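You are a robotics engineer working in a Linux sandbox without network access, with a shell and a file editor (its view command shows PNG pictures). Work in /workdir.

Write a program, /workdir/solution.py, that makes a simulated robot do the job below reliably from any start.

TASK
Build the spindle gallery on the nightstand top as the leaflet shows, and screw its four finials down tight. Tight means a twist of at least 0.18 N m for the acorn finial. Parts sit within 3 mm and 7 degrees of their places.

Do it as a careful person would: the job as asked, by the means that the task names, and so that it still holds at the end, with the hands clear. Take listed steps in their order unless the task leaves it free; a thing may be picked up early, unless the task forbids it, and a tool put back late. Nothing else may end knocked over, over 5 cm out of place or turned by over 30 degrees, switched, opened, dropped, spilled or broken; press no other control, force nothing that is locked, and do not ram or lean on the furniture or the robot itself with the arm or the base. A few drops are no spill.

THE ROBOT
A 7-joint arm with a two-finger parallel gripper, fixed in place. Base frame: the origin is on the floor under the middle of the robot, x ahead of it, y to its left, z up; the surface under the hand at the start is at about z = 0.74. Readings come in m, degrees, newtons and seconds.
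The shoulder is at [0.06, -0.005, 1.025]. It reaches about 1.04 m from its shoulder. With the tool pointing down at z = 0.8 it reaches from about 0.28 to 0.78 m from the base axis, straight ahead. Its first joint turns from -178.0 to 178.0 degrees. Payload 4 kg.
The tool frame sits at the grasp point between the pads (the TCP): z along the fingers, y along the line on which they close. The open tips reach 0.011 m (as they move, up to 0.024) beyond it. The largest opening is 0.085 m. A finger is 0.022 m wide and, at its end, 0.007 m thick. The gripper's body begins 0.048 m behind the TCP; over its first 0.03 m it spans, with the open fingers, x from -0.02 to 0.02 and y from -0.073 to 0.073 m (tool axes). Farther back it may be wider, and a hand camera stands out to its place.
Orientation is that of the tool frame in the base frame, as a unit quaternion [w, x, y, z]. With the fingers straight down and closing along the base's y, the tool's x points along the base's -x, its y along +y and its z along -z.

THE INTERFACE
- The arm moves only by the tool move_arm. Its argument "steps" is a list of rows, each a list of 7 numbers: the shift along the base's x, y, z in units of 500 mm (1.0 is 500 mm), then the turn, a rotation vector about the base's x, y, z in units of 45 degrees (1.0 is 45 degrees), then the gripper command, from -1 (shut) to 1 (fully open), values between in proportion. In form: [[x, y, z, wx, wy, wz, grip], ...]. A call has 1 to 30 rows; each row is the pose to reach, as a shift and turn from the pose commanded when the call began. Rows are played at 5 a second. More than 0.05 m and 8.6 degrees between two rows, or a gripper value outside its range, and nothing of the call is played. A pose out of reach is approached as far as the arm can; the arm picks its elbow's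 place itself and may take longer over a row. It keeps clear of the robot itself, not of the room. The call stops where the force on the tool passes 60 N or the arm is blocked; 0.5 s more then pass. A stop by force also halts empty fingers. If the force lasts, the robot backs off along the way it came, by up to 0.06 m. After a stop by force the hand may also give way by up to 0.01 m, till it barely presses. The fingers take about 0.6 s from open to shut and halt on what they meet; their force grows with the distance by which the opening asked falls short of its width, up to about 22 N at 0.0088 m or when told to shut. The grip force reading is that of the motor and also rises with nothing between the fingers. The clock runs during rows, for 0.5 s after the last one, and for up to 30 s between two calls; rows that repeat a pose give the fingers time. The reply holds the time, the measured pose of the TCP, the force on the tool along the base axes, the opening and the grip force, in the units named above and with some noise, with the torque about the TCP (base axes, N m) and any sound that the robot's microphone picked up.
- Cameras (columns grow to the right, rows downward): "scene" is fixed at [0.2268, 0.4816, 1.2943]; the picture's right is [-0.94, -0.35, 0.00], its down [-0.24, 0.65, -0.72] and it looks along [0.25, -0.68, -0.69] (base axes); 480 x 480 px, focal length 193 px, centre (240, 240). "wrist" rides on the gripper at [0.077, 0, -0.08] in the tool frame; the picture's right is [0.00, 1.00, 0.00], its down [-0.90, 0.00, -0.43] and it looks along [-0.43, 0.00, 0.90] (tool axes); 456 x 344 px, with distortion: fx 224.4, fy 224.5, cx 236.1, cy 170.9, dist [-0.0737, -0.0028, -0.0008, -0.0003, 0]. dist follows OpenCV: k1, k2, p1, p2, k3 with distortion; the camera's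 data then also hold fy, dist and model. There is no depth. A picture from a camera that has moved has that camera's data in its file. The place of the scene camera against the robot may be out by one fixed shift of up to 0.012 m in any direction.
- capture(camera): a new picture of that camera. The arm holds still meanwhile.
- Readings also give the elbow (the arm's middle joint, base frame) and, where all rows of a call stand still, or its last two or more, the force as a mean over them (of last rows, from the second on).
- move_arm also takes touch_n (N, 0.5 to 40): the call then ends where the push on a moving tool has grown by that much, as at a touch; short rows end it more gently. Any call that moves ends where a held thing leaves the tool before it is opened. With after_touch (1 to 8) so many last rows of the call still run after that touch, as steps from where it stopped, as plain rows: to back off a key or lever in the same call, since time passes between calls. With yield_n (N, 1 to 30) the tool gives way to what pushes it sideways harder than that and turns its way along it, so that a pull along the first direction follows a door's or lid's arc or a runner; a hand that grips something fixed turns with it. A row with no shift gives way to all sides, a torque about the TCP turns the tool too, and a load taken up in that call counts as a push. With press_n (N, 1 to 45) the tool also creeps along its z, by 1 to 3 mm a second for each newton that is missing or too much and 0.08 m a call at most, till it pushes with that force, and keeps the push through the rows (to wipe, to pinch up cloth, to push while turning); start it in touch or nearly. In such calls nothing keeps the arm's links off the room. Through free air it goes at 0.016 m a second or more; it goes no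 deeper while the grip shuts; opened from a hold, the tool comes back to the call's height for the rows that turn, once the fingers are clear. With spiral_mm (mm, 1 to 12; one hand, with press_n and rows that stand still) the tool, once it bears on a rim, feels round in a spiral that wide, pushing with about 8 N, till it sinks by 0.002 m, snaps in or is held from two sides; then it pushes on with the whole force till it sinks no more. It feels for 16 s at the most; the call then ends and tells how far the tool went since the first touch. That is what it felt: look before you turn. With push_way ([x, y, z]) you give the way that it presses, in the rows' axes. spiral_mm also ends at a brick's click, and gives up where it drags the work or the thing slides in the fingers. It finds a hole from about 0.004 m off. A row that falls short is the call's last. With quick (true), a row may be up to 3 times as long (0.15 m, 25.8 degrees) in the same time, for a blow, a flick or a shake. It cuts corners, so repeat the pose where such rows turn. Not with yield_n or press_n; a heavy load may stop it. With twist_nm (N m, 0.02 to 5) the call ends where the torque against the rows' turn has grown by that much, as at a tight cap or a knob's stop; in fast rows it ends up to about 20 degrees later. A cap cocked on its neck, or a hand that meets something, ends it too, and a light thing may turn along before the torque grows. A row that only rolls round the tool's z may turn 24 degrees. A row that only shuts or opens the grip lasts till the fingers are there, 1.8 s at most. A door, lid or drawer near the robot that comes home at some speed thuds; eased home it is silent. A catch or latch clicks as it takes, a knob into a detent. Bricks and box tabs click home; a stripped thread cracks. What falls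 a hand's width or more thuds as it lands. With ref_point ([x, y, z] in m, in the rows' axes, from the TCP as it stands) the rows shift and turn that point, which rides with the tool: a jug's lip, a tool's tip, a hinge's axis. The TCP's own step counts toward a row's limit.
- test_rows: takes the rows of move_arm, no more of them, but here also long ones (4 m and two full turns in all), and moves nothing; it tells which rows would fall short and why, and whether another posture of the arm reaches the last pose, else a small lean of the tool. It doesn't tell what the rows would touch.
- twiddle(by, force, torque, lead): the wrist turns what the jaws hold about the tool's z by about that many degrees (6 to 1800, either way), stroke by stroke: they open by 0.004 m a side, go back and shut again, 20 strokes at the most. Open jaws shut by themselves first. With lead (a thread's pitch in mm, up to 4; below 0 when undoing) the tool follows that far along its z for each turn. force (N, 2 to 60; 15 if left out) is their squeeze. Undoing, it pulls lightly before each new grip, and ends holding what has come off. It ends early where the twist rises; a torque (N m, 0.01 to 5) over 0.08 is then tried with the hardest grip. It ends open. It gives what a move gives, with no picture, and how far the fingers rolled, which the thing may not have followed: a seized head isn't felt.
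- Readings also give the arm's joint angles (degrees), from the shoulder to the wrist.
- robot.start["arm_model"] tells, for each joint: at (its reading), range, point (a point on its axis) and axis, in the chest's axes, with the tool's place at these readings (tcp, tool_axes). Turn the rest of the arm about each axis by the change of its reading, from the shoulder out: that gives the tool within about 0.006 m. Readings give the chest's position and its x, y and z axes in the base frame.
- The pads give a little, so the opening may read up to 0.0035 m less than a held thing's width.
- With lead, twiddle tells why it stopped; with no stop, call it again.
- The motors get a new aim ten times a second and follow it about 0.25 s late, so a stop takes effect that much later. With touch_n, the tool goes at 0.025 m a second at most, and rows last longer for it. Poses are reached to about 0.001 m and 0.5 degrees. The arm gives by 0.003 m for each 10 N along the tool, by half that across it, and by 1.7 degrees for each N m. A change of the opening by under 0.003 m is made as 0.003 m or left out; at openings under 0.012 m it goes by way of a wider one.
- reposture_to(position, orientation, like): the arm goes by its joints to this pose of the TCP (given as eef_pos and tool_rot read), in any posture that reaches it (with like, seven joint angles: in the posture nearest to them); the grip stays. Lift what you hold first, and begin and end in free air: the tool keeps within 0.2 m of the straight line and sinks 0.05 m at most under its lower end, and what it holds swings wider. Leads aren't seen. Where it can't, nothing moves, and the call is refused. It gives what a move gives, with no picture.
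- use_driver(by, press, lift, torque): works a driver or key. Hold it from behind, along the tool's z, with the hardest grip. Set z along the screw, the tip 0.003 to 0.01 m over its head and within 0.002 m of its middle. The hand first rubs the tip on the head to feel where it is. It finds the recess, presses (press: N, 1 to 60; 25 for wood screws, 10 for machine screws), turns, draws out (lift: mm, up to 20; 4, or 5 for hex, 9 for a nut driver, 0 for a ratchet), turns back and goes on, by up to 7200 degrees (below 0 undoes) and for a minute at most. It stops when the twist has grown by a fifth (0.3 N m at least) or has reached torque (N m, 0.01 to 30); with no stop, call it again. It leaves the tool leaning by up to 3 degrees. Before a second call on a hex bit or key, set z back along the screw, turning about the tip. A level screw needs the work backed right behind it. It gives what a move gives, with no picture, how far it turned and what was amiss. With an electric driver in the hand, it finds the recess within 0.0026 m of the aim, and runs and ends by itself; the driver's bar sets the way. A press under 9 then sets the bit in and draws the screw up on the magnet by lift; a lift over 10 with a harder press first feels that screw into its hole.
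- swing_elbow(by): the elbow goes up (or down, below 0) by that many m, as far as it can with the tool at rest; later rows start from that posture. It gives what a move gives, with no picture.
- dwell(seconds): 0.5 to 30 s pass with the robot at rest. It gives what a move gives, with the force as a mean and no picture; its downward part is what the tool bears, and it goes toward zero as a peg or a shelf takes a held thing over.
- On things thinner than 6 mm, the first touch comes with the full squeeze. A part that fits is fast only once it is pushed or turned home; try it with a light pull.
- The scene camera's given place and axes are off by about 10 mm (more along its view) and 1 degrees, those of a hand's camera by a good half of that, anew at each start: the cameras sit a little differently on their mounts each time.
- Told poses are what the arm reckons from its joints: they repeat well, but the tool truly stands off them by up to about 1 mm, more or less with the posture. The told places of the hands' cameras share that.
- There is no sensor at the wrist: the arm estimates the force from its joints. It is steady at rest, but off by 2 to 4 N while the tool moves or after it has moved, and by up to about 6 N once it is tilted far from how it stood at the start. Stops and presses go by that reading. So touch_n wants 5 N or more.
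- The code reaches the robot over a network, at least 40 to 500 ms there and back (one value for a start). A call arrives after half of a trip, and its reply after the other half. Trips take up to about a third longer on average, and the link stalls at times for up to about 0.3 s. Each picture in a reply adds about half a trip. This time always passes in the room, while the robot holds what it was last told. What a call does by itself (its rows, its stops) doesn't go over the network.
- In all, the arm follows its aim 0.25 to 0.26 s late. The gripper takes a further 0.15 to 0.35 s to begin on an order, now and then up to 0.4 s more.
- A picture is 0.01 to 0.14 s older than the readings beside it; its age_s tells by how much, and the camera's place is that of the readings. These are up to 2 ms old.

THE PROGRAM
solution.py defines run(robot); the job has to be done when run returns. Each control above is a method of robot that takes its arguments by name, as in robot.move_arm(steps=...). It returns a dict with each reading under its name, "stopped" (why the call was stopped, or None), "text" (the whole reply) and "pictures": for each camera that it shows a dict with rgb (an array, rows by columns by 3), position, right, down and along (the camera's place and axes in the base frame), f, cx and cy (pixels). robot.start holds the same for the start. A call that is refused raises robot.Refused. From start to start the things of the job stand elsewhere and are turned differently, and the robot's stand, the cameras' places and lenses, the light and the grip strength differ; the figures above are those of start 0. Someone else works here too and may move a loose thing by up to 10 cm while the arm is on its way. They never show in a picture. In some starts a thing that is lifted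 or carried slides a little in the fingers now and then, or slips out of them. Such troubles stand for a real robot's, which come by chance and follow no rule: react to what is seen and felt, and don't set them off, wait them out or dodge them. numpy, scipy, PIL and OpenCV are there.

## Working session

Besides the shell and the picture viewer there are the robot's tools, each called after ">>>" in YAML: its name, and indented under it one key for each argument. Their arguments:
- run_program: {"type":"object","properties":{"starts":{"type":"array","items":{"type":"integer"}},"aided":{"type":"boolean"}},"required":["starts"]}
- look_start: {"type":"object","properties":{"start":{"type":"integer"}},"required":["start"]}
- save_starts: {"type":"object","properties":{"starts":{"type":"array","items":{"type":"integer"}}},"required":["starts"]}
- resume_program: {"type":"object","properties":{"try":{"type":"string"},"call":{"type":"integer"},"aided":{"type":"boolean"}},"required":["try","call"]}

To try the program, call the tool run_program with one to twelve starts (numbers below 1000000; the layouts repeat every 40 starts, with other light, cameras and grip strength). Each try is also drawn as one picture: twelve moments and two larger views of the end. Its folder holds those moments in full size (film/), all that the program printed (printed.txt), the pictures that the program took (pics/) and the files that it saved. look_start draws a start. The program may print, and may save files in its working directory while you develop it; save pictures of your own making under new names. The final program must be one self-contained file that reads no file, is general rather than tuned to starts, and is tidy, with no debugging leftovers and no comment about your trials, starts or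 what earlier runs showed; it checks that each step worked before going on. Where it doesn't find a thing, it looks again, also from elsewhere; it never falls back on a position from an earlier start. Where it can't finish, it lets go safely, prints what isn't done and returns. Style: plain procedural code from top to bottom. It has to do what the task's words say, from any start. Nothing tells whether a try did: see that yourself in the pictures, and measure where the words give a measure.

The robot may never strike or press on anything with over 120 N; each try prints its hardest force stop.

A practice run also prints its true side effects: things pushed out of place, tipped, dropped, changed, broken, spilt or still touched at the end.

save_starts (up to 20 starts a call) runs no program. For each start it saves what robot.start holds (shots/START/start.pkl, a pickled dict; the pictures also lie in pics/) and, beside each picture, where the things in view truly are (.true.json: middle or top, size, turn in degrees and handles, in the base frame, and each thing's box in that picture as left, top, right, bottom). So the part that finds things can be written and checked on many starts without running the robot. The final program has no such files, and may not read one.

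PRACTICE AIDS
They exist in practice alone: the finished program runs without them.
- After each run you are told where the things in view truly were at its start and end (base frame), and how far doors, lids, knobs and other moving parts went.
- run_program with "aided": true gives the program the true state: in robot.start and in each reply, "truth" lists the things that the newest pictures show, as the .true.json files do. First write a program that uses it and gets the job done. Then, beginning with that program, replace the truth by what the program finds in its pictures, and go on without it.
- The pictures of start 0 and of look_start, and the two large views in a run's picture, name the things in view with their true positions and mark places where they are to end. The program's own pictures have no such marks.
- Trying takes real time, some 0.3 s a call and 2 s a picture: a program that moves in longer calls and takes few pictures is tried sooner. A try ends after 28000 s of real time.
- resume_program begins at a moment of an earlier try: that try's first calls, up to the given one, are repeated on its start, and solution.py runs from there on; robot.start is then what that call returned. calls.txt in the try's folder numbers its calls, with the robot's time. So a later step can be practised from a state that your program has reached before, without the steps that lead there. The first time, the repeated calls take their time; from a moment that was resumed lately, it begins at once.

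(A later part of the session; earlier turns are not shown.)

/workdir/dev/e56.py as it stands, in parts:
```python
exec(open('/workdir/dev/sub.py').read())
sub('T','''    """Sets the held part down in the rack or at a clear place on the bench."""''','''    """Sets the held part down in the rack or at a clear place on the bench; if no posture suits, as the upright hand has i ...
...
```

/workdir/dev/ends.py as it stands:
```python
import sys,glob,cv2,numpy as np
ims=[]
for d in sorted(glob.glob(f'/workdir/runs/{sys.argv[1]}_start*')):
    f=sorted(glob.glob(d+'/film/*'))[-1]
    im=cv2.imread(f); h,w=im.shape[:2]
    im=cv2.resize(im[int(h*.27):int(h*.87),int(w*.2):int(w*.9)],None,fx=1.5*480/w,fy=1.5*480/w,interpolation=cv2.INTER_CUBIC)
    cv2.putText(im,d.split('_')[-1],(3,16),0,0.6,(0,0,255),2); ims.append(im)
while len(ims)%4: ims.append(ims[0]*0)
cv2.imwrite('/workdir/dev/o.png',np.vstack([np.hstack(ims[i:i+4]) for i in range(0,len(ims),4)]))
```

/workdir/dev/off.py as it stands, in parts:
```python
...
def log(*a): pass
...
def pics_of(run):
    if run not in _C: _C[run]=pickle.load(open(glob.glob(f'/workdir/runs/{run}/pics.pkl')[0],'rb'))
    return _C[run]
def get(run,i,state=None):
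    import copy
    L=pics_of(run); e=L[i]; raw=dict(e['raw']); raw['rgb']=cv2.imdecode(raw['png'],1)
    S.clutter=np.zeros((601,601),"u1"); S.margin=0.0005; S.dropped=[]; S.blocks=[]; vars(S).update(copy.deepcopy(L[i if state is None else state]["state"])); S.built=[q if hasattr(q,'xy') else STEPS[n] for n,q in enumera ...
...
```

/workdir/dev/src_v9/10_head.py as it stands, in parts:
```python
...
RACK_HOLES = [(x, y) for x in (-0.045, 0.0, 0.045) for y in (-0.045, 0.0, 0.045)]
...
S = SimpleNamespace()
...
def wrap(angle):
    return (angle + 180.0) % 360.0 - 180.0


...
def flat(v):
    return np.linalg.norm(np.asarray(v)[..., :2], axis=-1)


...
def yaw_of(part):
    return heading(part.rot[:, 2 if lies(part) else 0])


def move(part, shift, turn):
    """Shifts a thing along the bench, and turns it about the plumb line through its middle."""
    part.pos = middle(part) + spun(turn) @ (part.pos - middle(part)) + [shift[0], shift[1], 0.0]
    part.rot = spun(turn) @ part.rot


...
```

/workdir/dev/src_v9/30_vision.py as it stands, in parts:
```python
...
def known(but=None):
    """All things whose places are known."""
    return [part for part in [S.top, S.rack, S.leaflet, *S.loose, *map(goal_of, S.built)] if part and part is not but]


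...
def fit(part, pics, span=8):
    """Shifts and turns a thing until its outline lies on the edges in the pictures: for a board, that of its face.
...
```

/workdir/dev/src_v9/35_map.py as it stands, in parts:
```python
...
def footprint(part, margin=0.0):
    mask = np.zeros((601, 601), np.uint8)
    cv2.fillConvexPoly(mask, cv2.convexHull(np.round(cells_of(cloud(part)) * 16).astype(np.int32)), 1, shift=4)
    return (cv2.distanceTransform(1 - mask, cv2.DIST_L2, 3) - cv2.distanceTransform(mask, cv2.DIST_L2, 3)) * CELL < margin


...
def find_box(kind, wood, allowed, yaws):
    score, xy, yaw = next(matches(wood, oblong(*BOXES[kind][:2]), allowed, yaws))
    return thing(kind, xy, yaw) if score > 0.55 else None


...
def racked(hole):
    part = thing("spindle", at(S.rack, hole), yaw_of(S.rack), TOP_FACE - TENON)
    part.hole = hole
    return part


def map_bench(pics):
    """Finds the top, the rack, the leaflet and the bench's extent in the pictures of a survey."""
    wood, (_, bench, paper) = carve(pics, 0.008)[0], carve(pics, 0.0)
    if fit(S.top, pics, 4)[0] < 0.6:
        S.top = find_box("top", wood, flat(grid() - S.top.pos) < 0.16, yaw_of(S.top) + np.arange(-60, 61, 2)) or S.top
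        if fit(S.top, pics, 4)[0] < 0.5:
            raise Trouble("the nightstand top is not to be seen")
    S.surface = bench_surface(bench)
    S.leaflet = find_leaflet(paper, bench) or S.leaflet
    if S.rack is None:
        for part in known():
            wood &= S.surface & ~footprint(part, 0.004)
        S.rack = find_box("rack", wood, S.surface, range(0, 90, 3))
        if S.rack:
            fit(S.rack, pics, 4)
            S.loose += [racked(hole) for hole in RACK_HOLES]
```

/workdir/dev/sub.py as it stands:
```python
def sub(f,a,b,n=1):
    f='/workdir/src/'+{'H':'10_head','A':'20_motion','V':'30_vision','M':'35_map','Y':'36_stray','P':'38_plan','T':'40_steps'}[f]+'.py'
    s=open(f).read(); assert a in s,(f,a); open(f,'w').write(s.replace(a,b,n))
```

>>> run_program:
  starts: [92,93,94,147,148,149,150,151,152,153,154,155]

```text
start 92: the program ran to its end; ended at 2088 s after 622 calls; force stops 0; side effects: none; picture: runs/070_start92/film.png
truly, at the start (base frame, m): nightstand top middle [0.336, 0.509, 0.787], turned 150.0 degrees; corner post middle [0.346, 0.227, 0.765], turned -132.0 degrees; corner post middle [0.682, 0.339, 0.765], turned -106.0 degrees; corner post middle [0.733, 0.273, 0.765], turned -42.0 degrees; corner post middle [0.422, 0.245, 0.765], turned 111.0 degrees; turned spindle middle [0.017, 0.612, 0.783], turned -45.0 degrees; turned spindle middle [0.049, 0.58, 0.783], turned -45.0 degrees; turned spindle middle [0.081, 0.548, 0.783], turned -45.0 degrees; turned spindle middle [0.049, 0.643, 0.783], turned -45.0 degrees; turned spindle middle [0.081, 0.612, 0.783], turned -45.0 degrees; turned spindle middle [0.113, 0.58, 0.783], turned -45.0 degrees; turned spindle middle [0.081, 0.675,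 0.783], turned -45.0 degrees; turned spindle middle [0.113, 0.644, 0.783], turned -45.0 degrees; turned spindle middle [0.145, 0.612, 0.783], turned -45.0 degrees; long rail middle [0.222, 0.379, 0.748], turned -44.0 degrees; short rail middle [0.526, 0.377, 0.748], turned 28.0 degrees
truly, at the end (base frame, m): nightstand top middle [0.335, 0.508, 0.787], turned 149.0 degrees; corner post middle [0.488, 0.501, 0.783], turned -129.0 degrees; corner post middle [0.256, 0.639, 0.783], turned 29.0 degrees; corner post middle [0.182, 0.516, 0.783], turned -96.0 degrees; turned spindle middle [0.463, 0.46, 0.783], turned -90.0 degrees; turned spindle middle [0.439, 0.419, 0.783], turned -82.0 degrees; long rail middle [0.298, 0.447, 0.816], turned -31.0 degrees; short rail middle [0.219, 0.578, 0.816], turned -121.0 degrees; short rail middle [0.451, 0.439, 0.816], turned -121.0 degrees; acorn finial middle [0.182, 0.516, 0.839], turned -5.0 degrees; acorn finial middle [0.488, 0.501, 0.839], turned 160.0 degrees; acorn finial middle [0.413, 0.377, 0.839], turned -24.0 degrees; acorn finial middle [0.256, 0.64, 0.839], turned -47.0 degrees
20 built; 0 troubles; [c622 p86] END 2087.8 cpu 41.5

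start 93: the program ran to its end; ended at 1959 s after 610 calls; force stops 0; side effects: none; picture: runs/070_start93/film.png
truly, at the start (base frame, m): nightstand top middle [0.479, 0.173, 0.787], turned -105.0 degrees; corner post middle [0.394, -0.119, 0.765], turned 13.0 degrees; corner post middle [0.441, -0.051, 0.765], turned -173.0 degrees; corner post middle [0.549, -0.296, 0.765], turned -11.0 degrees; corner post middle [0.303, -0.3, 0.765], turned -44.0 degrees; turned spindle middle [0.345, 0.52, 0.783], turned -90.0 degrees; turned spindle middle [0.345, 0.475, 0.783], turned -90.0 degrees; turned spindle middle [0.345, 0.43, 0.783], turned -90.0 degrees; turned spindle middle [0.39, 0.52, 0.783], turned -90.0 degrees; turned spindle middle [0.39, 0.475, 0.783], turned -90.0 degrees; turned spindle middle [0.39, 0.43, 0.783], turned -90.0 degrees; turned spindle middle [0.435, 0.52, 0.783], turned -90.0 degrees; turned spindle middle [0.435, 0.475, 0.783], turned -90.0 degrees; turned spindle middle [0.435, 0.43, 0.783], turned -90.0 degrees; long rail middle [0.289, 0.205, 0.748], turned -89.0 degrees; short rail middle [0.627, -0.098, 0.748], turned -7.0 degrees
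truly, at the end (base frame, m): nightstand top middle [0.476, 0.172, 0.787], turned -105.0 degrees; corner post middle [0.581, 0.284, 0.783], turned 59.0 degrees; corner post middle [0.511, 0.023, 0.783], turned 124.0 degrees; corner post middle [0.371, 0.06, 0.783], turned -129.0 degrees; corner post middle [0.442, 0.321, 0.783], turned 117.0 degrees; turned spindle middle [0.535, 0.296, 0.783], turned -104.0 degrees; turned spindle middle [0.489, 0.309, 0.783], turned -104.0 degrees; long rail middle [0.546, 0.153, 0.816], turned -105.0 degrees; short rail middle [0.512, 0.303, 0.816], turned -15.0 degrees; short rail middle [0.442, 0.042, 0.816], turned -15.0 degrees; acorn finial middle [0.442, 0.321, 0.839], turned -139.0 degrees; acorn finial middle [0.581, 0.284, 0.839], turned 167.0 degrees; acorn finial middle [0.372, 0.061, 0.839], turned 39.0 degrees; acorn finial middle [0.511, 0.023, 0.839], turned -125.0 degrees; leaflet middle [0.778, 0.235, 0.873], turned -81.0 degrees
20 built; 0 troubles; [c610 p84] END 1959.1 cpu 39.7

start 94: the program ran to its end; ended at 2095 s after 634 calls; force stops 0; side effects: none; picture: runs/070_start94/film.png
truly, at the start (base frame, m): nightstand top middle [0.525, 0.216, 0.787], turned -82.0 degrees; corner post middle [0.405, -0.251, 0.765], turned -21.0 degrees; corner post middle [0.37, -0.189, 0.765], turned 144.0 degrees; corner post middle [0.712, -0.164, 0.765], turned 13.0 degrees; corner post middle [0.611, -0.012, 0.765], turned 20.0 degrees; turned spindle middle [0.395, 0.52, 0.783], turned -90.0 degrees; turned spindle middle [0.395, 0.475, 0.783], turned -90.0 degrees; turned spindle middle [0.395, 0.43, 0.783], turned -90.0 degrees; turned spindle middle [0.44, 0.52, 0.783],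 turned -90.0 degrees; turned spindle middle [0.44, 0.475, 0.783], turned -90.0 degrees; turned spindle middle [0.44, 0.43, 0.783], turned -90.0 degrees; turned spindle middle [0.485, 0.52, 0.783], turned -90.0 degrees; turned spindle middle [0.485, 0.475, 0.783], turned -90.0 degrees; turned spindle middle [0.485, 0.43, 0.783], turned -90.0 degrees; long rail middle [0.353, 0.25, 0.748], turned 103.0 degrees; short rail middle [0.456, -0.008, 0.748], turned 9.0 degrees
truly, at the end (base frame, m): nightstand top middle [0.523, 0.217, 0.787], turned -82.0 degrees; corner post middle [0.577, 0.36, 0.783], turned -140.0 degrees; corner post middle [0.47, 0.073, 0.783], turned -99.0 degrees; corner post middle [0.434, 0.341, 0.783], turned 157.0 degrees; turned spindle middle [0.529, 0.354, 0.783], turned -101.0 degrees; turned spindle middle [0.482, 0.347, 0.783], turned -102.0 degrees; long rail middle [0.595, 0.227, 0.816], turned 98.0 degrees; short rail middle [0.505, 0.351, 0.816], turned 8.0 degrees; short rail middle [0.542, 0.083, 0.816], turned 8.0 degrees; acorn finial middle [0.47, 0.073, 0.839], turned 172.0 degrees; acorn finial middle [0.613, 0.093, 0.839], turned 11.0 degrees; acorn finial middle [0.577, 0.36, 0.839], turned -46.0 degrees; acorn finial middle [0.434, 0.341, 0.839], turned -116.0 degrees
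20 built; 0 troubles; [c634 p84] END 2095.2 cpu 39.3

start 147: the program ran to its end; ended at 2027 s after 615 calls; force stops 0; side effects: none; picture: runs/070_start147/film.png
truly, at the start (base frame, m): nightstand top middle [0.296, 0.559, 0.787], turned -45.0 degrees; corner post middle [0.58, 0.407, 0.765], turned 158.0 degrees; corner post middle [0.571, 0.306, 0.765], turned 137.0 degrees; corner post middle [0.463, 0.181, 0.765], turned -48.0 degrees; corner post middle [0.609, 0.239, 0.765], turned -116.0 degrees; turned spindle middle [0.018, 0.682, 0.783], turned -45.0 degrees; turned spindle middle [0.049, 0.651, 0.783], turned -45.0 degrees; turned spindle middle [0.081, 0.619, 0.783], turned -45.0 degrees; turned spindle middle [0.049, 0.714, 0.783], turned -45.0 degrees; turned spindle middle [0.081, 0.682, 0.783], turned -45.0 degrees; turned spindle middle [0.113, 0.651, 0.783], turned -45.0 degrees; turned spindle middle [0.081, 0.746, 0.783], turned -45.0 degrees; turned spindle middle [0.113, 0.714, 0.783], turned -45.0 degrees; turned spindle middle [0.145, 0.682, 0.783], turned -45.0 degrees; long rail middle [0.21, 0.441, 0.748], turned 127.0 degrees; short rail middle [0.47, 0.364, 0.748], turned 40.0 degrees
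truly, at the end (base frame, m): nightstand top middle [0.29, 0.541, 0.787], turned -40.0 degrees; corner post middle [0.233, 0.683, 0.783], turned 18.0 degrees; corner post middle [0.14, 0.572, 0.783], turned 39.0 degrees; turned spindle middle [0.406, 0.538, 0.783], turned -40.0 degrees; turned spindle middle [0.302, 0.625, 0.783], turned -59.0 degrees; turned spindle middle [0.268, 0.654, 0.783], turned -31.0 degrees; turned spindle middle [0.171, 0.609, 0.783], turned -58.0 degrees; turned spindle middle [0.372, 0.567, 0.783], turned -40.0 degrees; turned spindle middle [0.337, 0.596, 0.783], turned -42.0 degrees; turned spindle middle [0.202, 0.646, 0.783], turned -50.0 degrees; long rail middle [0.337, 0.596, 0.816], turned 140.0 degrees; short rail middle [0.187, 0.628, 0.816], turned 50.0 degrees; short rail middle [0.394, 0.455, 0.816], turned 50.0 degrees; acorn finial middle [0.348, 0.399, 0.839], turned -109.0 degrees; acorn finial middle [0.141, 0.572, 0.839], turned 129.0 degrees; acorn finial middle [0.233, 0.683, 0.839], turned -117.0 degrees
20 built; 0 troubles; [c615 p90] END 2026.5 cpu 41.6

start 148: the program ran to its end; ended at 1945 s after 604 calls; force stops 0; side effects: none; picture: runs/070_start148/film.png
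truly, at the start (base frame, m): nightstand top middle [0.511, 0.165, 0.787], turned 92.0 degrees; corner post middle [0.363, 0.036, 0.765], turned 130.0 degrees; corner post middle [0.37, -0.224, 0.765], turned -54.0 degrees; corner post middle [0.673, -0.228, 0.765], turned 28.0 degrees; corner post middle [0.484, -0.056, 0.765], turned -62.0 degrees; turned spindle middle [0.345, 0.47, 0.783], turned -90.0 degrees; turned spindle middle [0.345, 0.425, 0.783], turned -90.0 degrees; turned spindle middle [0.345, 0.38, 0.783], turned -90.0 degrees; turned spindle middle [0.39, 0.47, 0.783], turned -90.0 degrees; turned spindle middle [0.39, 0.425, 0.783], turned -90.0 degrees; turned spindle middle [0.39, 0.38, 0.783], turned -90.0 degrees; turned spindle middle [0.435, 0.47, 0.783], turned -90.0 degrees; turned spindle middle [0.435, 0.425, 0.783], turned -90.0 degrees; turned spindle middle [0.435, 0.38, 0.783], turned -90.0 degrees; long rail middle [0.29, 0.212, 0.748], turned -87.0 degrees; short rail middle [0.572, -0.185, 0.748], turned -129.0 degrees
truly, at the end (base frame, m): nightstand top middle [0.511, 0.163, 0.787], turned 91.0 degrees; corner post middle [0.442, 0.026, 0.783], turned -20.0 degrees; corner post middle [0.58, 0.3, 0.783], turned 88.0 degrees; corner post middle [0.586, 0.03, 0.783], turned -107.0 degrees; turned spindle middle [0.49, 0.028, 0.783], turned -137.0 degrees; turned spindle middle [0.538, 0.029, 0.783], turned -138.0 degrees; long rail middle [0.439, 0.162, 0.816], turned -89.0 degrees; short rail middle [0.508, 0.298, 0.816], turned -178.0 degrees; short rail middle [0.514, 0.028, 0.816], turned -179.0 degrees; acorn finial middle [0.58, 0.3, 0.839], turned 1.0 degrees; acorn finial middle [0.586, 0.03, 0.839], turned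 -134.0 degrees; acorn finial middle [0.436, 0.297, 0.839], turned 18.0 degrees; acorn finial middle [0.442, 0.027, 0.839], turned -1.0 degrees; leaflet middle [0.734, 0.14, 0.873], turned -88.0 degrees
20 built; 0 troubles; [c604 p79] END 1944.8 cpu 38.7

start 149: the program ran to its end; ended at 1869 s after 607 calls; force stops 0; side effects: none; picture: runs/070_start149/film.png
truly, at the start (base frame, m): nightstand top middle [0.484, 0.254, 0.787], turned -114.0 degrees; corner post middle [0.368, -0.133, 0.765], turned -178.0 degrees; corner post middle [0.426, -0.206, 0.765], turned -178.0 degrees; corner post middle [0.479, -0.108, 0.765], turned -25.0 degrees; corner post middle [0.288, -0.069, 0.765], turned -172.0 degrees; turned spindle middle [0.345, 0.57, 0.783], turned -90.0 degrees; turned spindle middle [0.345, 0.525, 0.783], turned -90.0 degrees; turned spindle middle [0.345, 0.48, 0.783], turned -90.0 degrees; turned spindle middle [0.39, 0.57, 0.783], turned -90.0 degrees; turned spindle middle [0.39, 0.525, 0.783], turned -90.0 degrees; turned spindle middle [0.39, 0.48, 0.783], turned -90.0 degrees; turned spindle middle [0.435, 0.57, 0.783], turned -90.0 degrees; turned spindle middle [0.435, 0.525, 0.783], turned -90.0 degrees; turned spindle middle [0.435, 0.48, 0.783], turned -90.0 degrees; long rail middle [0.297, 0.235, 0.748], turned -91.0 degrees; short rail middle [0.437, 0.04, 0.748], turned 2.0 degrees
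truly, at the end (base frame, m): nightstand top middle [0.483, 0.255, 0.787], turned -114.0 degrees; corner post middle [0.492, 0.103, 0.783], turned 140.0 degrees; corner post middle [0.473, 0.408, 0.783], turned -39.0 degrees; corner post middle [0.361, 0.162, 0.783], turned 175.0 degrees; corner post middle [0.604, 0.349, 0.783], turned -36.0 degrees; turned spindle middle [0.56, 0.369, 0.783], turned -114.0 degrees; turned spindle middle [0.517, 0.389, 0.783], turned -113.0 degrees; long rail middle [0.548, 0.226, 0.816], turned -114.0 degrees; short rail middle [0.539, 0.379, 0.816], turned -24.0 degrees; short rail middle [0.427, 0.133, 0.816], turned -24.0 degrees; acorn finial middle [0.361, 0.162, 0.839], turned 138.0 degrees; acorn finial middle [0.473, 0.408, 0.839], turned 114.0 degrees; acorn finial middle [0.492, 0.103, 0.839], turned 22.0 degrees; acorn finial middle [0.604, 0.349, 0.839], turned -175.0 degrees; leaflet middle [0.786, 0.216, 0.873], turned -87.0 degrees
20 built; 0 troubles; [c607 p84] END 1869.3 cpu 39.4

start 150: the program ran to its end; ended at 3271 s after 1231 calls; force stops 0; side effects: none; picture: runs/070_start150/film.png
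truly, at the start (base frame, m): nightstand top middle [0.496, 0.171, 0.787], turned -85.0 degrees; corner post middle [0.534, -0.23, 0.765], turned 78.0 degrees; corner post middle [0.682, -0.11, 0.765], turned -7.0 degrees; corner post middle [0.337, -0.124, 0.765], turned -40.0 degrees; corner post middle [0.319, -0.081, 0.765], turned 175.0 degrees; turned spindle middle [0.395, 0.47, 0.783], turned -90.0 degrees; turned spindle middle [0.395, 0.425, 0.783], turned -90.0 degrees; turned spindle middle [0.395, 0.38, 0.783], turned -90.0 degrees; turned spindle middle [0.44, 0.47, 0.783], turned -90.0 degrees; turned spindle middle [0.44, 0.425, 0.783], turned -90.0 degrees; turned spindle middle [0.44, 0.38, 0.783], turned -90.0 degrees; turned spindle middle [0.485, 0.47, 0.783], turned -90.0 degrees; turned spindle middle [0.485, 0.425, 0.783], turned -90.0 degrees; turned spindle middle [0.485, 0.38, 0.783], turned -90.0 degrees; long rail middle [0.349, 0.162, 0.748], turned 95.0 degrees; short rail middle [0.546, -0.136, 0.748], turned -21.0 degrees
truly, at the end (base frame, m): nightstand top middle [0.498, 0.167, 0.787], turned -86.0 degrees; corner post middle [0.417, 0.297, 0.783], turned -122.0 degrees; corner post middle [0.435, 0.028, 0.783], turned -137.0 degrees; corner post middle [0.561, 0.307, 0.783], turned -121.0 degrees; turned spindle middle [0.513, 0.304, 0.783], turned -105.0 degrees; turned spindle middle [0.531, 0.034, 0.783], turned -135.0 degrees; turned spindle middle [0.483, 0.031, 0.783], turned -135.0 degrees; turned spindle middle [0.465, 0.301, 0.783], turned -96.0 degrees; long rail middle [0.57, 0.172, 0.816], turned 94.0 degrees; short rail middle [0.507, 0.033, 0.816], turned 4.0 degrees; short rail middle [0.489, 0.302, 0.816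], turned 4.0 degrees; acorn finial middle [0.561, 0.307, 0.839], turned -148.0 degrees; acorn finial middle [0.417, 0.297, 0.839], turned 26.0 degrees; acorn finial middle [0.579, 0.037, 0.839], turned -2.0 degrees; acorn finial middle [0.435, 0.028, 0.839], turned -146.0 degrees
Trouble: a long rail slipped out of the fingers.
Trouble: a long rail slipped out of the fingers.
Trouble: a long rail slipped out of the fingers.
20 built; 4 troubles; [c1231 p163] END 3270.8 cpu 94.3

start 151: the program ran to its end; ended at 1936 s after 613 calls; force stops 0; side effects: none; picture: runs/070_start151/film.png
truly, at the start (base frame, m): nightstand top middle [0.496, 0.17, 0.787], turned -87.0 degrees; corner post middle [0.572, -0.09, 0.765], turned -172.0 degrees; corner post middle [0.535, -0.135, 0.765], turned -57.0 degrees; corner post middle [0.519, -0.332, 0.765], turned -79.0 degrees; corner post middle [0.299, -0.057, 0.765], turned 137.0 degrees; turned spindle middle [0.345, 0.47, 0.783], turned -90.0 degrees; turned spindle middle [0.345, 0.425, 0.783], turned -90.0 degrees; turned spindle middle [0.345, 0.38, 0.783], turned -90.0 degrees; turned spindle middle [0.39, 0.47, 0.783], turned -90.0 degrees; turned spindle middle [0.39, 0.425, 0.783], turned -90.0 degrees; turned spindle middle [0.39, 0.38, 0.783], turned -90.0 degrees; turned spindle middle [0.435, 0.47, 0.783], turned -90.0 degrees; turned spindle middle [0.435, 0.425, 0.783], turned -90.0 degrees; turned spindle middle [0.435, 0.38, 0.783], turned -90.0 degrees; long rail middle [0.333, 0.158, 0.748], turned -93.0 degrees; short rail middle [0.421, -0.07, 0.748], turned 8.0 degrees
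truly, at the end (base frame, m): nightstand top middle [0.494, 0.168, 0.787], turned -88.0 degrees; corner post middle [0.416, 0.3, 0.783], turned -27.0 degrees; corner post middle [0.572, 0.036, 0.783], turned -82.0 degrees; corner post middle [0.428, 0.03, 0.783], turned -176.0 degrees; corner post middle [0.56, 0.306, 0.783], turned 92.0 degrees; turned spindle middle [0.512, 0.304, 0.783], turned -107.0 degrees; turned spindle middle [0.464, 0.302, 0.783], turned -107.0 degrees; long rail middle [0.566, 0.171, 0.816], turned -87.0 degrees; short rail middle [0.5, 0.033, 0.816], turned 3.0 degrees; short rail middle [0.489, 0.303, 0.816], turned 3.0 degrees; acorn finial middle [0.416, 0.3, 0.839], turned 86.0 degrees; acorn finial middle [0.428, 0.03, 0.839], turned -168.0 degrees; acorn finial middle [0.572, 0.036, 0.839], turned 95.0 degrees; acorn finial middle [0.56, 0.306, 0.839], turned -161.0 degrees; leaflet middle [0.782, 0.106, 0.873], turned -79.0 degrees
Trouble: the grip missed a finial.
20 built; 1 troubles; [c613 p90] END 1935.7 cpu 44.1

start 152: the program ran to its end; ended at 2156 s after 718 calls; force stops 0; side effects: none; picture: runs/070_start152/film.png
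truly, at the start (base frame, m): nightstand top middle [0.316, 0.465, 0.787], turned -52.0 degrees; corner post middle [0.546, 0.024, 0.765], turned 171.0 degrees; corner post middle [0.633, 0.192, 0.765], turned -68.0 degrees; corner post middle [0.265, 0.312, 0.765], turned -120.0 degrees; corner post middle [0.76, 0.174, 0.765], turned 120.0 degrees; turned spindle middle [0.017, 0.612, 0.783], turned -45.0 degrees; turned spindle middle [0.049, 0.58, 0.783], turned -45.0 degrees; turned spindle middle [0.081, 0.548, 0.783], turned -45.0 degrees; turned spindle middle [0.049, 0.643, 0.783], turned -45.0 degrees; turned spindle middle [0.081, 0.612, 0.783], turned -45.0 degrees; turned spindle middle [0.113, 0.58, 0.783], turned -45.0 degrees; turned spindle middle [0.081, 0.675, 0.783], turned -45.0 degrees; turned spindle middle [0.113, 0.644, 0.783], turned -45.0 degrees; turned spindle middle [0.145, 0.612, 0.783], turned -45.0 degrees; long rail middle [0.408, 0.169, 0.748], turned 135.0 degrees; short rail middle [0.516, 0.344, 0.748], turned 50.0 degrees
truly, at the end (base frame, m): nightstand top middle [0.316, 0.465, 0.787], turned -52.0 degrees; corner post middle [0.176, 0.528, 0.783], turned 78.0 degrees; corner post middle [0.291, 0.617, 0.783], turned -101.0 degrees; turned spindle middle [0.428, 0.438, 0.783], turned -61.0 degrees; turned spindle middle [0.346, 0.545, 0.783], turned -62.0 degrees; turned spindle middle [0.318, 0.581, 0.783], turned -42.0 degrees; turned spindle middle [0.215, 0.558, 0.783], turned -62.0 degrees; turned spindle middle [0.401, 0.474, 0.783], turned -54.0 degrees; turned spindle middle [0.373, 0.51, 0.783], turned -53.0 degrees; turned spindle middle [0.253, 0.587, 0.783], turned -64.0 degrees; long rail middle [0.373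, 0.51, 0.816], turned -52.0 degrees; short rail middle [0.399, 0.359, 0.816], turned 38.0 degrees; short rail middle [0.234, 0.572, 0.816], turned 38.0 degrees; acorn finial middle [0.177, 0.528, 0.839], turned 68.0 degrees; acorn finial middle [0.291, 0.616, 0.839], turned 17.0 degrees; acorn finial middle [0.342, 0.315, 0.839], turned 178.0 degrees
Trouble: the grip missed a finial.
20 built; 1 troubles; [c718 p104] END 2155.7 cpu 107.5

start 153: the program ran to its end; ended at 2026 s after 677 calls; force stops 0; side effects: none; picture: runs/070_start153/film.png
truly, at the start (base frame, m): nightstand top middle [0.391, 0.534, 0.787], turned -49.0 degrees; corner post middle [0.375, 0.258, 0.765], turned 53.0 degrees; corner post middle [0.331, 0.308, 0.765], turned 83.0 degrees; corner post middle [0.701, 0.211, 0.765], turned 16.0 degrees; corner post middle [0.554, 0.318, 0.765], turned 26.0 degrees; turned spindle middle [0.053, 0.647, 0.783], turned -45.0 degrees; turned spindle middle [0.085, 0.615, 0.783], turned -45.0 degrees; turned spindle middle [0.116, 0.583, 0.783], turned -45.0 degrees; turned spindle middle [0.085, 0.679, 0.783], turned -45.0 degrees; turned spindle middle [0.116, 0.647, 0.783], turned -45.0 degrees; turned spindle middle [0.148, 0.615, 0.783], turned -45.0 degrees; turned spindle middle [0.116, 0.711, 0.783], turned -45.0 degrees; turned spindle middle [0.148, 0.679, 0.783], turned -45.0 degrees; turned spindle middle [0.18, 0.647, 0.783], turned -45.0 degrees; long rail middle [0.178, 0.442, 0.748], turned 137.0 degrees; short rail middle [0.567, 0.21, 0.748], turned 40.0 degrees
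truly, at the end (base frame, m): nightstand top middle [0.384, 0.503, 0.787], turned -43.0 degrees; corner post middle [0.333, 0.647, 0.783], turned 102.0 degrees; corner post middle [0.235, 0.541, 0.783], turned 178.0 degrees; turned spindle middle [0.466, 0.525, 0.783], turned -52.0 degrees; turned spindle middle [0.399, 0.586, 0.783], turned -43.0 degrees; turned spindle middle [0.366, 0.617, 0.783], turned -43.0 degrees; turned spindle middle [0.268, 0.577, 0.783], turned -53.0 degrees; turned spindle middle [0.499, 0.495, 0.783], turned -34.0 degrees; turned spindle middle [0.432, 0.556, 0.783], turned -43.0 degrees; turned spindle middle [0.3, 0.612, 0.783], turned -54.0 degrees; long rail middle [0.432, 0.556, 0.816], turned -43.0 degrees; short rail middle [0.284, 0.594, 0.816], turned 48.0 degrees; short rail middle [0.483, 0.412, 0.816], turned 48.0 degrees; acorn finial middle [0.333, 0.647, 0.839], turned 164.0 degrees; acorn finial middle [0.235, 0.541, 0.839], turned -77.0 degrees; acorn finial middle [0.434, 0.358, 0.839], turned 1.0 degrees
20 built; 0 troubles; [c677 p105] END 2026.2 cpu 45.1

start 154: the program ran to its end; ended at 2128 s after 643 calls; force stops 0; side effects: none; picture: runs/070_start154/film.png
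truly, at the start (base frame, m): nightstand top middle [0.351, 0.56, 0.787], turned -30.0 degrees; corner post middle [0.572, 0.4, 0.765], turned 12.0 degrees; corner post middle [0.517, 0.269, 0.765], turned 86.0 degrees; corner post middle [0.579, 0.203, 0.765], turned 178.0 degrees; corner post middle [0.369, 0.226, 0.765], turned -179.0 degrees; turned spindle middle [0.017, 0.682, 0.783], turned -45.0 degrees; turned spindle middle [0.049, 0.714, 0.783], turned -45.0 degrees; turned spindle middle [0.081, 0.746, 0.783], turned -45.0 degrees; long rail middle [-0.023, 0.639, 0.748], turned 133.0 degrees; short rail middle [0.469, 0.37, 0.748], turned 47.0 degrees; short rail middle [0.47, 0.298, 0.748], turned 51.0 degrees; acorn finial middle [0.47, 0.169, 0.755], turned -169.0 degrees; acorn finial middle [0.612, 0.262, 0.755], turned 59.0 degrees; acorn finial middle [0.657, 0.294, 0.755], turned -111.0 degrees
truly, at the end (base frame, m): nightstand top middle [0.366, 0.534, 0.787], turned -30.0 degrees; corner post middle [0.447, 0.404, 0.783], turned -109.0 degrees; corner post middle [0.213, 0.54, 0.783], turned -17.0 degrees; corner post middle [0.285, 0.664, 0.783], turned -114.0 degrees; turned spindle middle [0.363, 0.619, 0.783], turned -38.0 degrees; turned spindle middle [0.324, 0.642, 0.783], turned -21.0 degrees; turned spindle middle [0.237, 0.581, 0.783], turned -60.0 degrees; turned spindle middle [0.261, 0.623, 0.783], turned -61.0 degrees; long rail middle [0.402, 0.597, 0.816], turned 150.0 degrees; short rail middle [0.483, 0.467, 0.816], turned 60.0 degrees; short rail middle [0.249, 0.602, 0.816], turned 60.0 degrees; acorn finial middle [0.285, 0.664, 0.839], turned -117.0 degrees; acorn finial middle [0.519, 0.529, 0.839], turned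 21.0 degrees; acorn finial middle [0.213, 0.54, 0.839], turned 69.0 degrees; acorn finial middle [0.447, 0.404, 0.839], turned 169.0 degrees
20 built; 0 troubles; [c643 p95] END 2127.5 cpu 42.3

start 155: the program ran to its end; ended at 1819 s after 575 calls; force stops 0; side effects: none; picture: runs/070_start155/film.png
truly, at the start (base frame, m): nightstand top middle [0.62, 0.164, 0.787], turned -76.0 degrees; corner post middle [0.445, -0.225, 0.765], turned -139.0 degrees; corner post middle [0.64, -0.207, 0.765], turned 75.0 degrees; corner post middle [0.649, -0.299, 0.765], turned 143.0 degrees; corner post middle [0.517, -0.328, 0.765], turned -106.0 degrees; turned spindle middle [0.495, 0.47, 0.783], turned -90.0 degrees; turned spindle middle [0.495, 0.425, 0.783], turned -90.0 degrees; turned spindle middle [0.495, 0.38, 0.783], turned -90.0 degrees; turned spindle middle [0.54, 0.47, 0.783], turned -90.0 degrees; turned spindle middle [0.54, 0.425, 0.783], turned -90.0 degrees; turned spindle middle [0.54, 0.38, 0.783], turned -90.0 degrees; turned spindle middle [0.585, 0.47, 0.783], turned -90.0 degrees; turned spindle middle [0.585, 0.425, 0.783], turned -90.0 degrees; turned spindle middle [0.585, 0.38, 0.783], turned -90.0 degrees; long rail middle [0.452, 0.141, 0.748], turned -94.0 degrees; short rail middle [0.567, -0.066, 0.748], turned -3.0 degrees
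truly, at the end (base frame, m): nightstand top middle [0.619, 0.166, 0.787], turned -76.0 degrees; corner post middle [0.657, 0.314, 0.783], turned -58.0 degrees; corner post middle [0.517, 0.279, 0.783], turned -119.0 degrees; corner post middle [0.581, 0.017, 0.783], turned 45.0 degrees; turned spindle middle [0.699, 0.139, 0.783], turned -165.0 degrees; turned spindle middle [0.678, 0.227, 0.783], turned -78.0 degrees; turned spindle middle [0.668, 0.27, 0.783], turned -67.0 degrees; turned spindle middle [0.563, 0.291, 0.783], turned -97.0 degrees; turned spindle middle [0.71, 0.096, 0.783], turned -167.0 degrees; turned spindle middle [0.689, 0.183, 0.783], turned -77.0 degrees; turned spindle middle [0.61, 0.303, 0.783], turned -96.0 degrees; long rail middle [0.689, 0.183, 0.816], turned -76.0 degrees; short rail middle [0.587, 0.297, 0.816], turned 14.0 degrees; short rail middle [0.651, 0.035, 0.816], turned 14.0 degrees; acorn finial middle [0.517, 0.28, 0.839], turned -175.0 degrees; acorn finial middle [0.581, 0.017, 0.839], turned -136.0 degrees
20 built; 0 troubles; [c575 p79] END 1818.9 cpu 37.8
```

```bash
cd /workdir; python3 dev/ends.py 070; for s in 150; do echo == $s; awk '/STEP long rail/{k=1} /STEP short/{k=0} k' runs/070_start$s/log.txt | grep -v -E "leaflet|straighten|height|draw out" | cut -c1-180 | head -90; done; for s in 151 152; do echo == $s; grep -B3 -A12 "TROUBLE" runs/070_start$s/log.txt | cut -c1-180; done; grep -l "Not \(done\|proved\)" runs/0{67,70}*/printed.txt
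```

```text
== 150
[c429 p72] STEP long rail (0 0.072) 0 808.5
[c431 p73] sight long rail 0.984 0.298 [-1.12 -0.38] -0.125
[c437 p73] gripped long rail 0.0216 0 0 0.036 0.022 [-0.07 -0.22  0.12] [ 0.36 37.88  0.77 56.8  -0.    0.  ] 820.4
[c438 p74] in hand [ 0.25  0.08 -0.  ] [-59.79  -0.    26.62] [230.16  77.09]
[c441 p74] STOP stopped in row 4: the held thing left the tool
[c441 p74] LOST long rail [366.75 227.22 925.18] 0 824.9
[c441 p74] TROUBLE in put_in a long rail slipped out of the fingers
[c441 p74] TROUBLE a long rail slipped out of the fingers 
[c441 p74] STEP long rail (0 0.072) 1 824.9
[c461 p84] found long rail [366.01 179.16 748.03] 0.618  stray
[c461 p84] survey {'post': 0, 'spindle': 0, 'long rail': 0, 'short rail': 0, 'finial': 0}
[c468 p87] inspect long rail [365.21 170.36 748.03] 87.9 0.723  3
[c477 p87] gripped long rail 0.00445 0 0 0.036 0.022 [ 1.2   0.4  -0.06] [ 0.38 36.93  0.77 51.07 -0.    0.  ] 907.0
[c478 p88] in hand [7.44 0.87 0.  ] [-60.44  -0.    26.43] [230.17  78.56]
[c484 p88] put down long rail None [-0.46 -0.27  0.51] [  0.69 -12.38   0.77 -19.62  -0.     0.  ] 0.0511 stopped in row 12: TOUCH
[c488 p89] sight long rail 0.814 0.484 [ 5.68 -2.33] 0.155
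[c488 p89] underside 180 True
[c499 p89] gripped long rail 0.0593 0 0 0.036 0.022 [-0.16 -0.57  0.41] [  0.7  -12.65   0.77 -19.2   -0.     0.  ] 946.8
[c505 p89] put down long rail None [ 0.53  0.28 -0.26] [  0.69 -13.83   0.77 -18.02  -0.    42.  ] 0.011 stopped in row 14: TOUCH
[c517 p92] inspect long rail [ 690.51 -111.34  748.03] 148.5 0.656  3
[c526 p92] gripped long rail 0.0338 0 0 0.036 0.022 [0.37 0.37 0.75] [  0.58  -7.8    0.77 156.33  -0.     0.  ] 1001.2
[c527 p93] in hand [4.53 0.91 0.  ] [-59.87  -0.    27.25] [230.18  77.21]
[c534 p93] put down long rail None [ 0.68 -0.78 -0.12] [  0.69 -12.41   0.77 -19.06  -0.     0.  ] 0.0527 stopped in row 13: TOUCH
[c538 p94] sight long rail 0.812 0.497 [ 5.17 -1.99] -0.12
[c538 p94] underside 180 True
[c546 p94] gripped long rail 0.0593 0 0 0.036 0.022 [-0.   -0.45 -0.08] [  0.7  -12.61   0.77 -18.98  -0.     0.  ] 1040.3
[c552 p94] put down long rail None [ 0.28  0.74 -0.49] [  0.69 -13.78   0.77 -17.81  -0.    42.  ] 0.0115 stopped in row 12: TOUCH
[c564 p97] inspect long rail [ 674.51 -125.34  751.03] 148.7 0.747  3
[c570 p97] gripped long rail 0.0284 0 0 0.03 0.0161 [0.02 0.18 0.11] [  0.57  -9.49   0.78 158.21  -0.     0.  ] 1092.1
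[c576 p97] put down long rail None [-0.32 -0.26  0.2 ] [  0.58  -8.71   0.78 157.43  -0.     0.  ] 0.0369 stopped in row 12: TOUCH
[c582 p98] sight long rail 0.923 0.377 [-0.17  0.84] 0.285
[c582 p98] underside 90 True
[c590 p98] gripped long rail 0.0621 0 0 0.03 0.0161 [ 0.31  0.66 -0.12] [  0.69 -12.43   0.78 -18.57  -0.     0.  ] 1130.4
[c592 p98] STOP stopped in row 4: the held thing left the tool
[c592 p98] LOST long rail [ 737.95 -149.12  792.81] 0 1132.9
[c592 p98] TROUBLE a long rail slipped out of the fingers 
[c592 p98] STEP long rail (0 0.072) 2 1132.9
[c613 p108] found long rail [ 689.01 -120.64  751.03] 0.631  stray
[c613 p108] survey {'post': 0, 'spindle': 0, 'long rail': 0, 'short rail': 0, 'finial': 0}
[c621 p111] inspect long rail [ 687.81 -120.64  751.03] 148.2 0.746  3
[c630 p111] gripped long rail 0.0368 0 0 0.03 0.0161 [-0.03 -0.19 -0.01] [  0.58  -8.78   0.78 157.03  -0.     0.  ] 1205.5
[c636 p111] put down long rail None [0.61 0.25 1.1 ] [  0.58  -8.67   0.78 156.92  -0.     0.  ] 0.0375 stopped in row 12: TOUCH
[c642 p112] sight long rail 0.923 0.356 [0.76 1.78] 0.375
[c642 p112] underside 90 True
[c650 p112] gripped long rail 0.0629 0 0 0.03 0.0161 [ 0.1   0.02 -0.01] [  0.69 -12.37   0.78 -19.01  -0.     0.  ] 1243.9
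[c656 p112] put down long rail None [ 0.48 -0.1  -0.82] [  0.69 -13.92   0.77 -17.45  -0.    42.  ] 0.0133 stopped in row 15: TOUCH
[c668 p115] inspect long rail [ 685.71 -122.54  748.03] 150.6 0.801  3
[c676 p115] gripped long rail 0.0256 0 0 0.036 0.022 [ 0.11 -0.33 -0.21] [  0.58  -9.23   0.77 159.95  -0.     0.  ] 1297.8
[c677 p116] in hand [ 1.51  0.24 -0.  ] [-59.74  -0.    26.29] [230.15  77.02]
[c684 p116] put down long rail None [-0.45 -0.01  0.  ] [  0.69 -12.31   0.77 -16.98  -0.     0.  ] 0.0555 stopped in row 12: TOUCH
[c688 p117] sight long rail 0.954 0.408 [-0.71  0.52] 0.438
[c688 p117] underside 180 False
[c695 p120] sight top 1 0.138 [-0.35 -0.87] 0.00421
[c805 p121] sight long rail 0.674 0.297 [-0.91 -1.65] 0.295
[c815 p121] gripped long rail 0.0566 0 0 0.036 0.022 [0.72 0.51 0.35] [  0.69 -12.41   0.77 -16.14  -0.     0.  ] 1652.3
[c816 p122] in hand [0.73 0.92 0.  ] [-60.4   -0.    26.85] [230.18  78.41]
[c818 p122] STOP stopped in row 5: the held thing left the tool
[c818 p122] LOST long rail [ 738.82 -148.66  833.65] 0 1655.1
[c818 p122] TROUBLE a long rail slipped out of the fingers 
[c818 p122] STEP long rail (0 0.072) 3 1655.1
[c839 p132] found long rail [ 695.21 -107.54  748.03] 0.713  stray
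[c839 p132] survey {'post': 0, 'spindle': 0, 'long rail': 0, 'short rail': 0, 'finial': 0}
[c847 p135] inspect long rail [ 694.81 -108.34  748.03] 156.9 0.813  3
[c852 p135] gripped long rail 0.0754 0 0 0.036 0.022 [0.34 0.26 0.17] [  0.7  -10.79   0.77 -12.1   -0.     0.  ] 1720.8
[c853 p136] in hand [0.12 0.25 0.  ] [-60.21  -0.    26.67] [230.17  78.02]
[c859 p136] put down long rail None [ 0.09 -0.04  0.19] [  0.69 -10.2    0.77 -12.69  -0.     0.  ] 0.0747 stopped in row 13: TOUCH
[c863 p137] sight long rail 0.946 0.444 [-0.27  0.23] 0.441
[c863 p137] underside 180 False
[c870 p140] sight top 1 0.135 [-0.24 -0.54] 0.0172
[c980 p141] sight long rail 0.725 0.3 [-0.24 -1.75] 0.167
[c984 p141] gripped long rail 0.075 180 0 0.036 0.022 [-0.21 -0.08  0.55] [  0.69 -10.28   0.77 -12.    -0.     0.  ] 2063.9
[c985 p142] in hand [-0.3   0.72  0.  ] [-59.84  -0.    27.05] [230.17  77.15]
[c989 p143] sight top 1 0.243 [-0.02  0.07] -0.02
[c989 p143] in hand None [-60.13  -0.    27.05] [230.18  77.81]
[c993 p143] probe [0. 0.] [ 0.06  0.51 -0.6 ] stopped in row 6: TOUCH (-0.3 1.4 -1.5)
[c999 p143] probe [1.2 0. ] [ 0.46 -1.29  0.4 ] stopped in row 13: TOUCH (1.1 0.9 0.4)
[c1002 p143] probe [0.6  1.04] [ 0.86 -0.69  0.3 ] stopped in row 15: TOUCH (-0.4 1.1 -0.3)
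[c1005 p143] probe [-0.6   1.04] [ 0.86  0.51 -0.1 ] stopped in row 14: TOUCH (-0.1 1.9 -1)
[c1008 p143] probe [-1.2  0. ] [-0.14  1.41 -5.4 ] None (-1.7 0.9 -0.2)
[c1011 p143] seated [-0.64  1.21  0.2 ] stopped in row 16: TOUCH (-1.1 1.4 1.2)
== 151
[c488 p70] STEP finial (0.135 0.072) 0 1157.5
[c490 p71] sight finial 0.973 0.413 [-1.16  1.09] 0
[c497 p71] gripped finial 0.0237 230 0 0.04 0 [-0.12  0.06 -0.09] [  0.46 -30.1    0.77  -3.13  -0.     0.  ] 1172.5
[c499 p71] TROUBLE the grip missed a finial 
[c499 p71] STEP finial (0.135 0.072) 1 1176.0
[c520 p81] leaflet 0.802
[c520 p81] found finial [ 444.08 -167.3   752.02] 0.672  
[c520 p81] survey {'post': 0, 'spindle': 0, 'long rail': 0, 'short rail': 0, 'finial': 0}
[c522 p82] sight finial 0.892 0.442 [-0.97  0.19] 0
[c529 p82] gripped finial 0.0654 240 0 0.04 0.0253 [0.32 0.19 0.18] [  0.42 -23.57   0.77   0.35  -0.     0.  ] 1229.0
[c534 p84] sight top 1 0.182 [-0.28 -0.19] -0.0923
[c538 p84] probe [0. 0.] [ 0.31 -0.21 -4.6 ] stopped in row 9: TOUCH (1.2 0.7 -0.6)
[c539 p84] twiddle 900 0.25 [575.31  39.01 853.3 ] None 870.0 6
[c540 p84] twiddle 900 0.25 [576.11  39.11 850.  ] None 900.0 6
[c541 p84] twiddle 500 0.25 [574.41  39.01 848.2 ] the twist at the wrist rose to the torque asked for 394.0 5
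[c543 p84] twiddle 45 0.25 [576.11  38.81 851.3 ] the twist at the wrist rose to the torque asked for 2 2
== 152
[c596 p81] inspect finial [646.41 255.65 752.05] 19.4 0.785  3
[c598 p82] sight finial 0.976 0.387 [-0.32 -0.07] 0
[c605 p82] gripped finial 1 0 0 0.04 0 [-0.08  0.28  0.39] [ 0.64 23.56  0.77 -4.2  -0.    0.  ] 1712.6
[c607 p82] TROUBLE the grip missed a finial 
[c607 p82] STEP finial (0.135 -0.072) 1 1716.3
[c628 p92] leaflet 0.791
[c628 p92] found finial [567.61 277.35 753.05] 0.715 lying stray
[c628 p92] survey {'post': 0, 'spindle': 0, 'long rail': 0, 'short rail': 0, 'finial': 0}
[c636 p95] inspect finial [567.61 276.55 753.05] 174.2 0.782 lying 3
[c641 p95] ground [ 0.46 -0.12 -0.79] stopped in row 11: TOUCH (0.5 -0.6 2.3)
[c646 p95] gripped finial 1 0 0 0.04 0.0252 [ 0.16  0.78 -0.23] [  0.58  28.56   0.77 145.63  -0.     0.  ] 1822.3
[c646 p95] draw out [-0.  0.  0.]
[c652 p95] put down finial None [-0.63 -0.34 -1.19] [ 0.57 27.69  0.77 56.5  -0.    0.  ] 1 stopped in row 15: TOUCH
[c662 p98] inspect finial [565.61 266.45 753.05] 84.2 0.794 lying 3
[c667 p98] ground [ 0.22 -0.31 -0.85] stopped in row 10: TOUCH (-0.6 -2.7 4.8)
[c669 p98] gripped finial 0.0331 0 0 0.04 0.0252 [ 0.12 -0.31  0.28] [  0.58  29.09   0.77  55.11 -40.     0.  ] 1886.1
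```

View /workdir/dev/o.png

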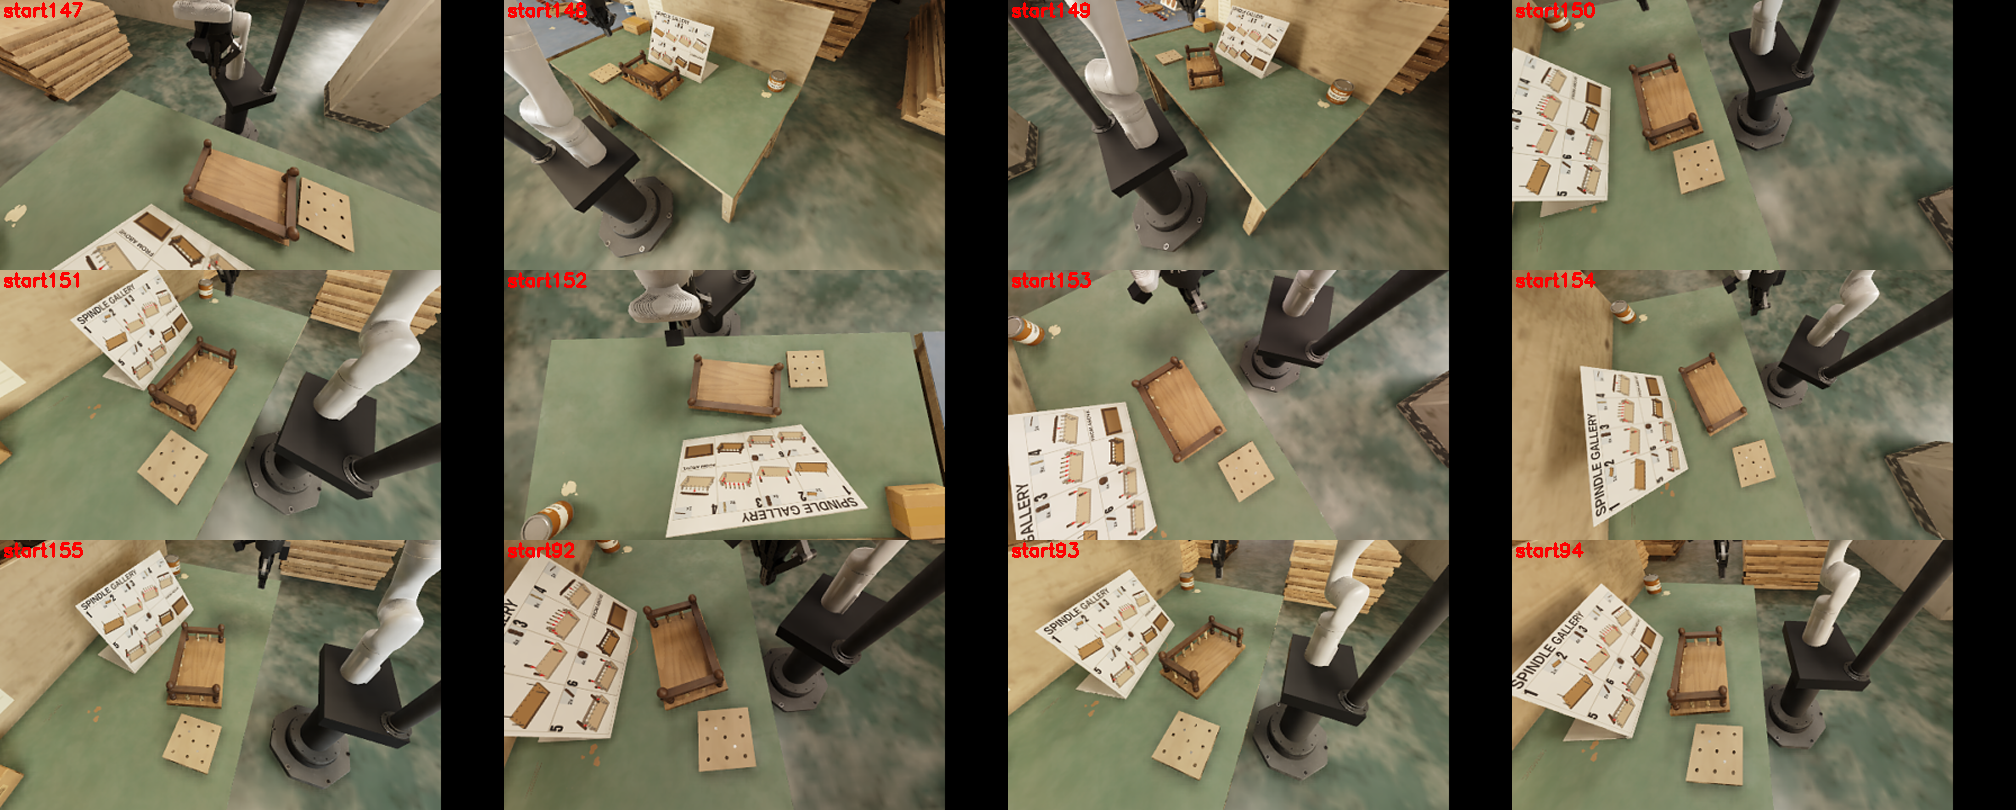

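```bash
cd /workdir; cp -r src dev/src_v10; python3 - <<'E'
exec(open('/workdir/dev/sub.py').read())
sub('M','''    if S.rack is None:
        for part in known():
            wood &= S.surface & ~footprint(part, 0.004)
        S.rack = find_box("rack", wood, S.surface, range(0, 90, 3))
        if S.rack:
            fit(S.rack, pics, 4)
            S.loose += [racked(hole) for hole in RACK_HOLES]
''','''    if S.rack is None or fit(S.rack, pics, 4)[0] < 0.5:
        find_rack(wood & S.surface & ~footprint(S.top, 0.004), pics)
''')
sub('M','''def map_bench(pics):''','''def find_rack(wood, pics):
    """Finds the rack, which is full at first. One that was moved keeps the spindles that were left in it."""
    rack = find_box("rack", wood, S.surface, (yaw_of(S.rack) if S.rack else 45) + np.arange(-45, 45, 3))
    if rack:
        holes = [part.hole for part in S.loose if part.hole] if S.rack else RACK_HOLES
        S.rack, S.loose = rack, [part for part in S.loose if not part.hole]
        fit(S.rack, pics, 4)
        S.loose += [racked(hole) for hole in holes]


def map_bench(pics):''')
E
cat > /tmp/a.py <<'E'
exec(open('/workdir/dev/off.py').read())
import re,copy
from multiprocessing import Pool
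def one(f):
    run=f.split('/')[1]; out=[]
    idx=[int(m.group(1)) for m in re.finditer(r'p(\d+)\] leaflet',open(f).read())]
    for i in idx[:1]+idx[1:][:3]:
        pics=[get(run,j,i) for j in range(i-10+1,i+1)]
        first=S.rack is None
        old=pics_of(run)[min(i+1,len(pics_of(run))-1)]['state']['rack']
        if old is None: continue
        q=-1 if first else fit(copy.deepcopy(S.rack),pics,4)[0] if 0 else None
        if not first:
            q=fit(S.rack,pics,4)[0]; d0=flat(S.rack.pos-old.pos)*1000
            n=sum(bool(p.hole) for p in S.loose)
            move(S.rack,(0.05,-0.04),20)
            for p in S.loose:
                if p.hole: p.pos=racked(p.hole).pos
        else: d0=0;n=9
        map_bench(pics)
        out.append((run,i,first,round(float(q),2),round(d0,1),round(flat(S.rack.pos-old.pos)*1000,1),round(wrap(yaw_of(S.rack)-yaw_of(old)),1),n==sum(bool(p.hole) for p in S.loose)))
    return out
fs=sorted(glob.glob('runs/06[457]*/log.txt')+glob.glob('runs/070*/log.txt'))
R=[r for o in Pool(4).map(one,fs) for r in o]
print(len(R)); L=[r for r in R if not r[2]]
print('quality',np.percentile([r[3] for r in L],[0,5,50]),'shift',np.percentile([r[4] for r in L],[50,100]))
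print([r for r in R if r[5]>2 or abs(r[6])>1 or not r[7]])
E
nproc; time python3 /tmp/a.py
```

```text
2
121
quality [0.85 0.95 1.  ] shift [0.5 1.9]
[('064_start76', 71, False, 0.99, np.float64(0.7), np.float64(63.5), 22.5, True), ('067_start90', 67, False, 0.97, np.float64(0.5), np.float64(63.6), 19.7, True), ('067_start90', 82, False, 0.97, np.float64(0.3), np.float64(63.5), 23.1, True), ('070_start153', 78, False, 0.95, np.float64(0.4), np.float64(70.4), 0.2, True), ('070_start153', 88, False, 0.95, np.float64(0.4), np.float64(70.2), -0.0, True)]
real	2m37.535s
user	5m2.572s
sys	0m4.499s
```

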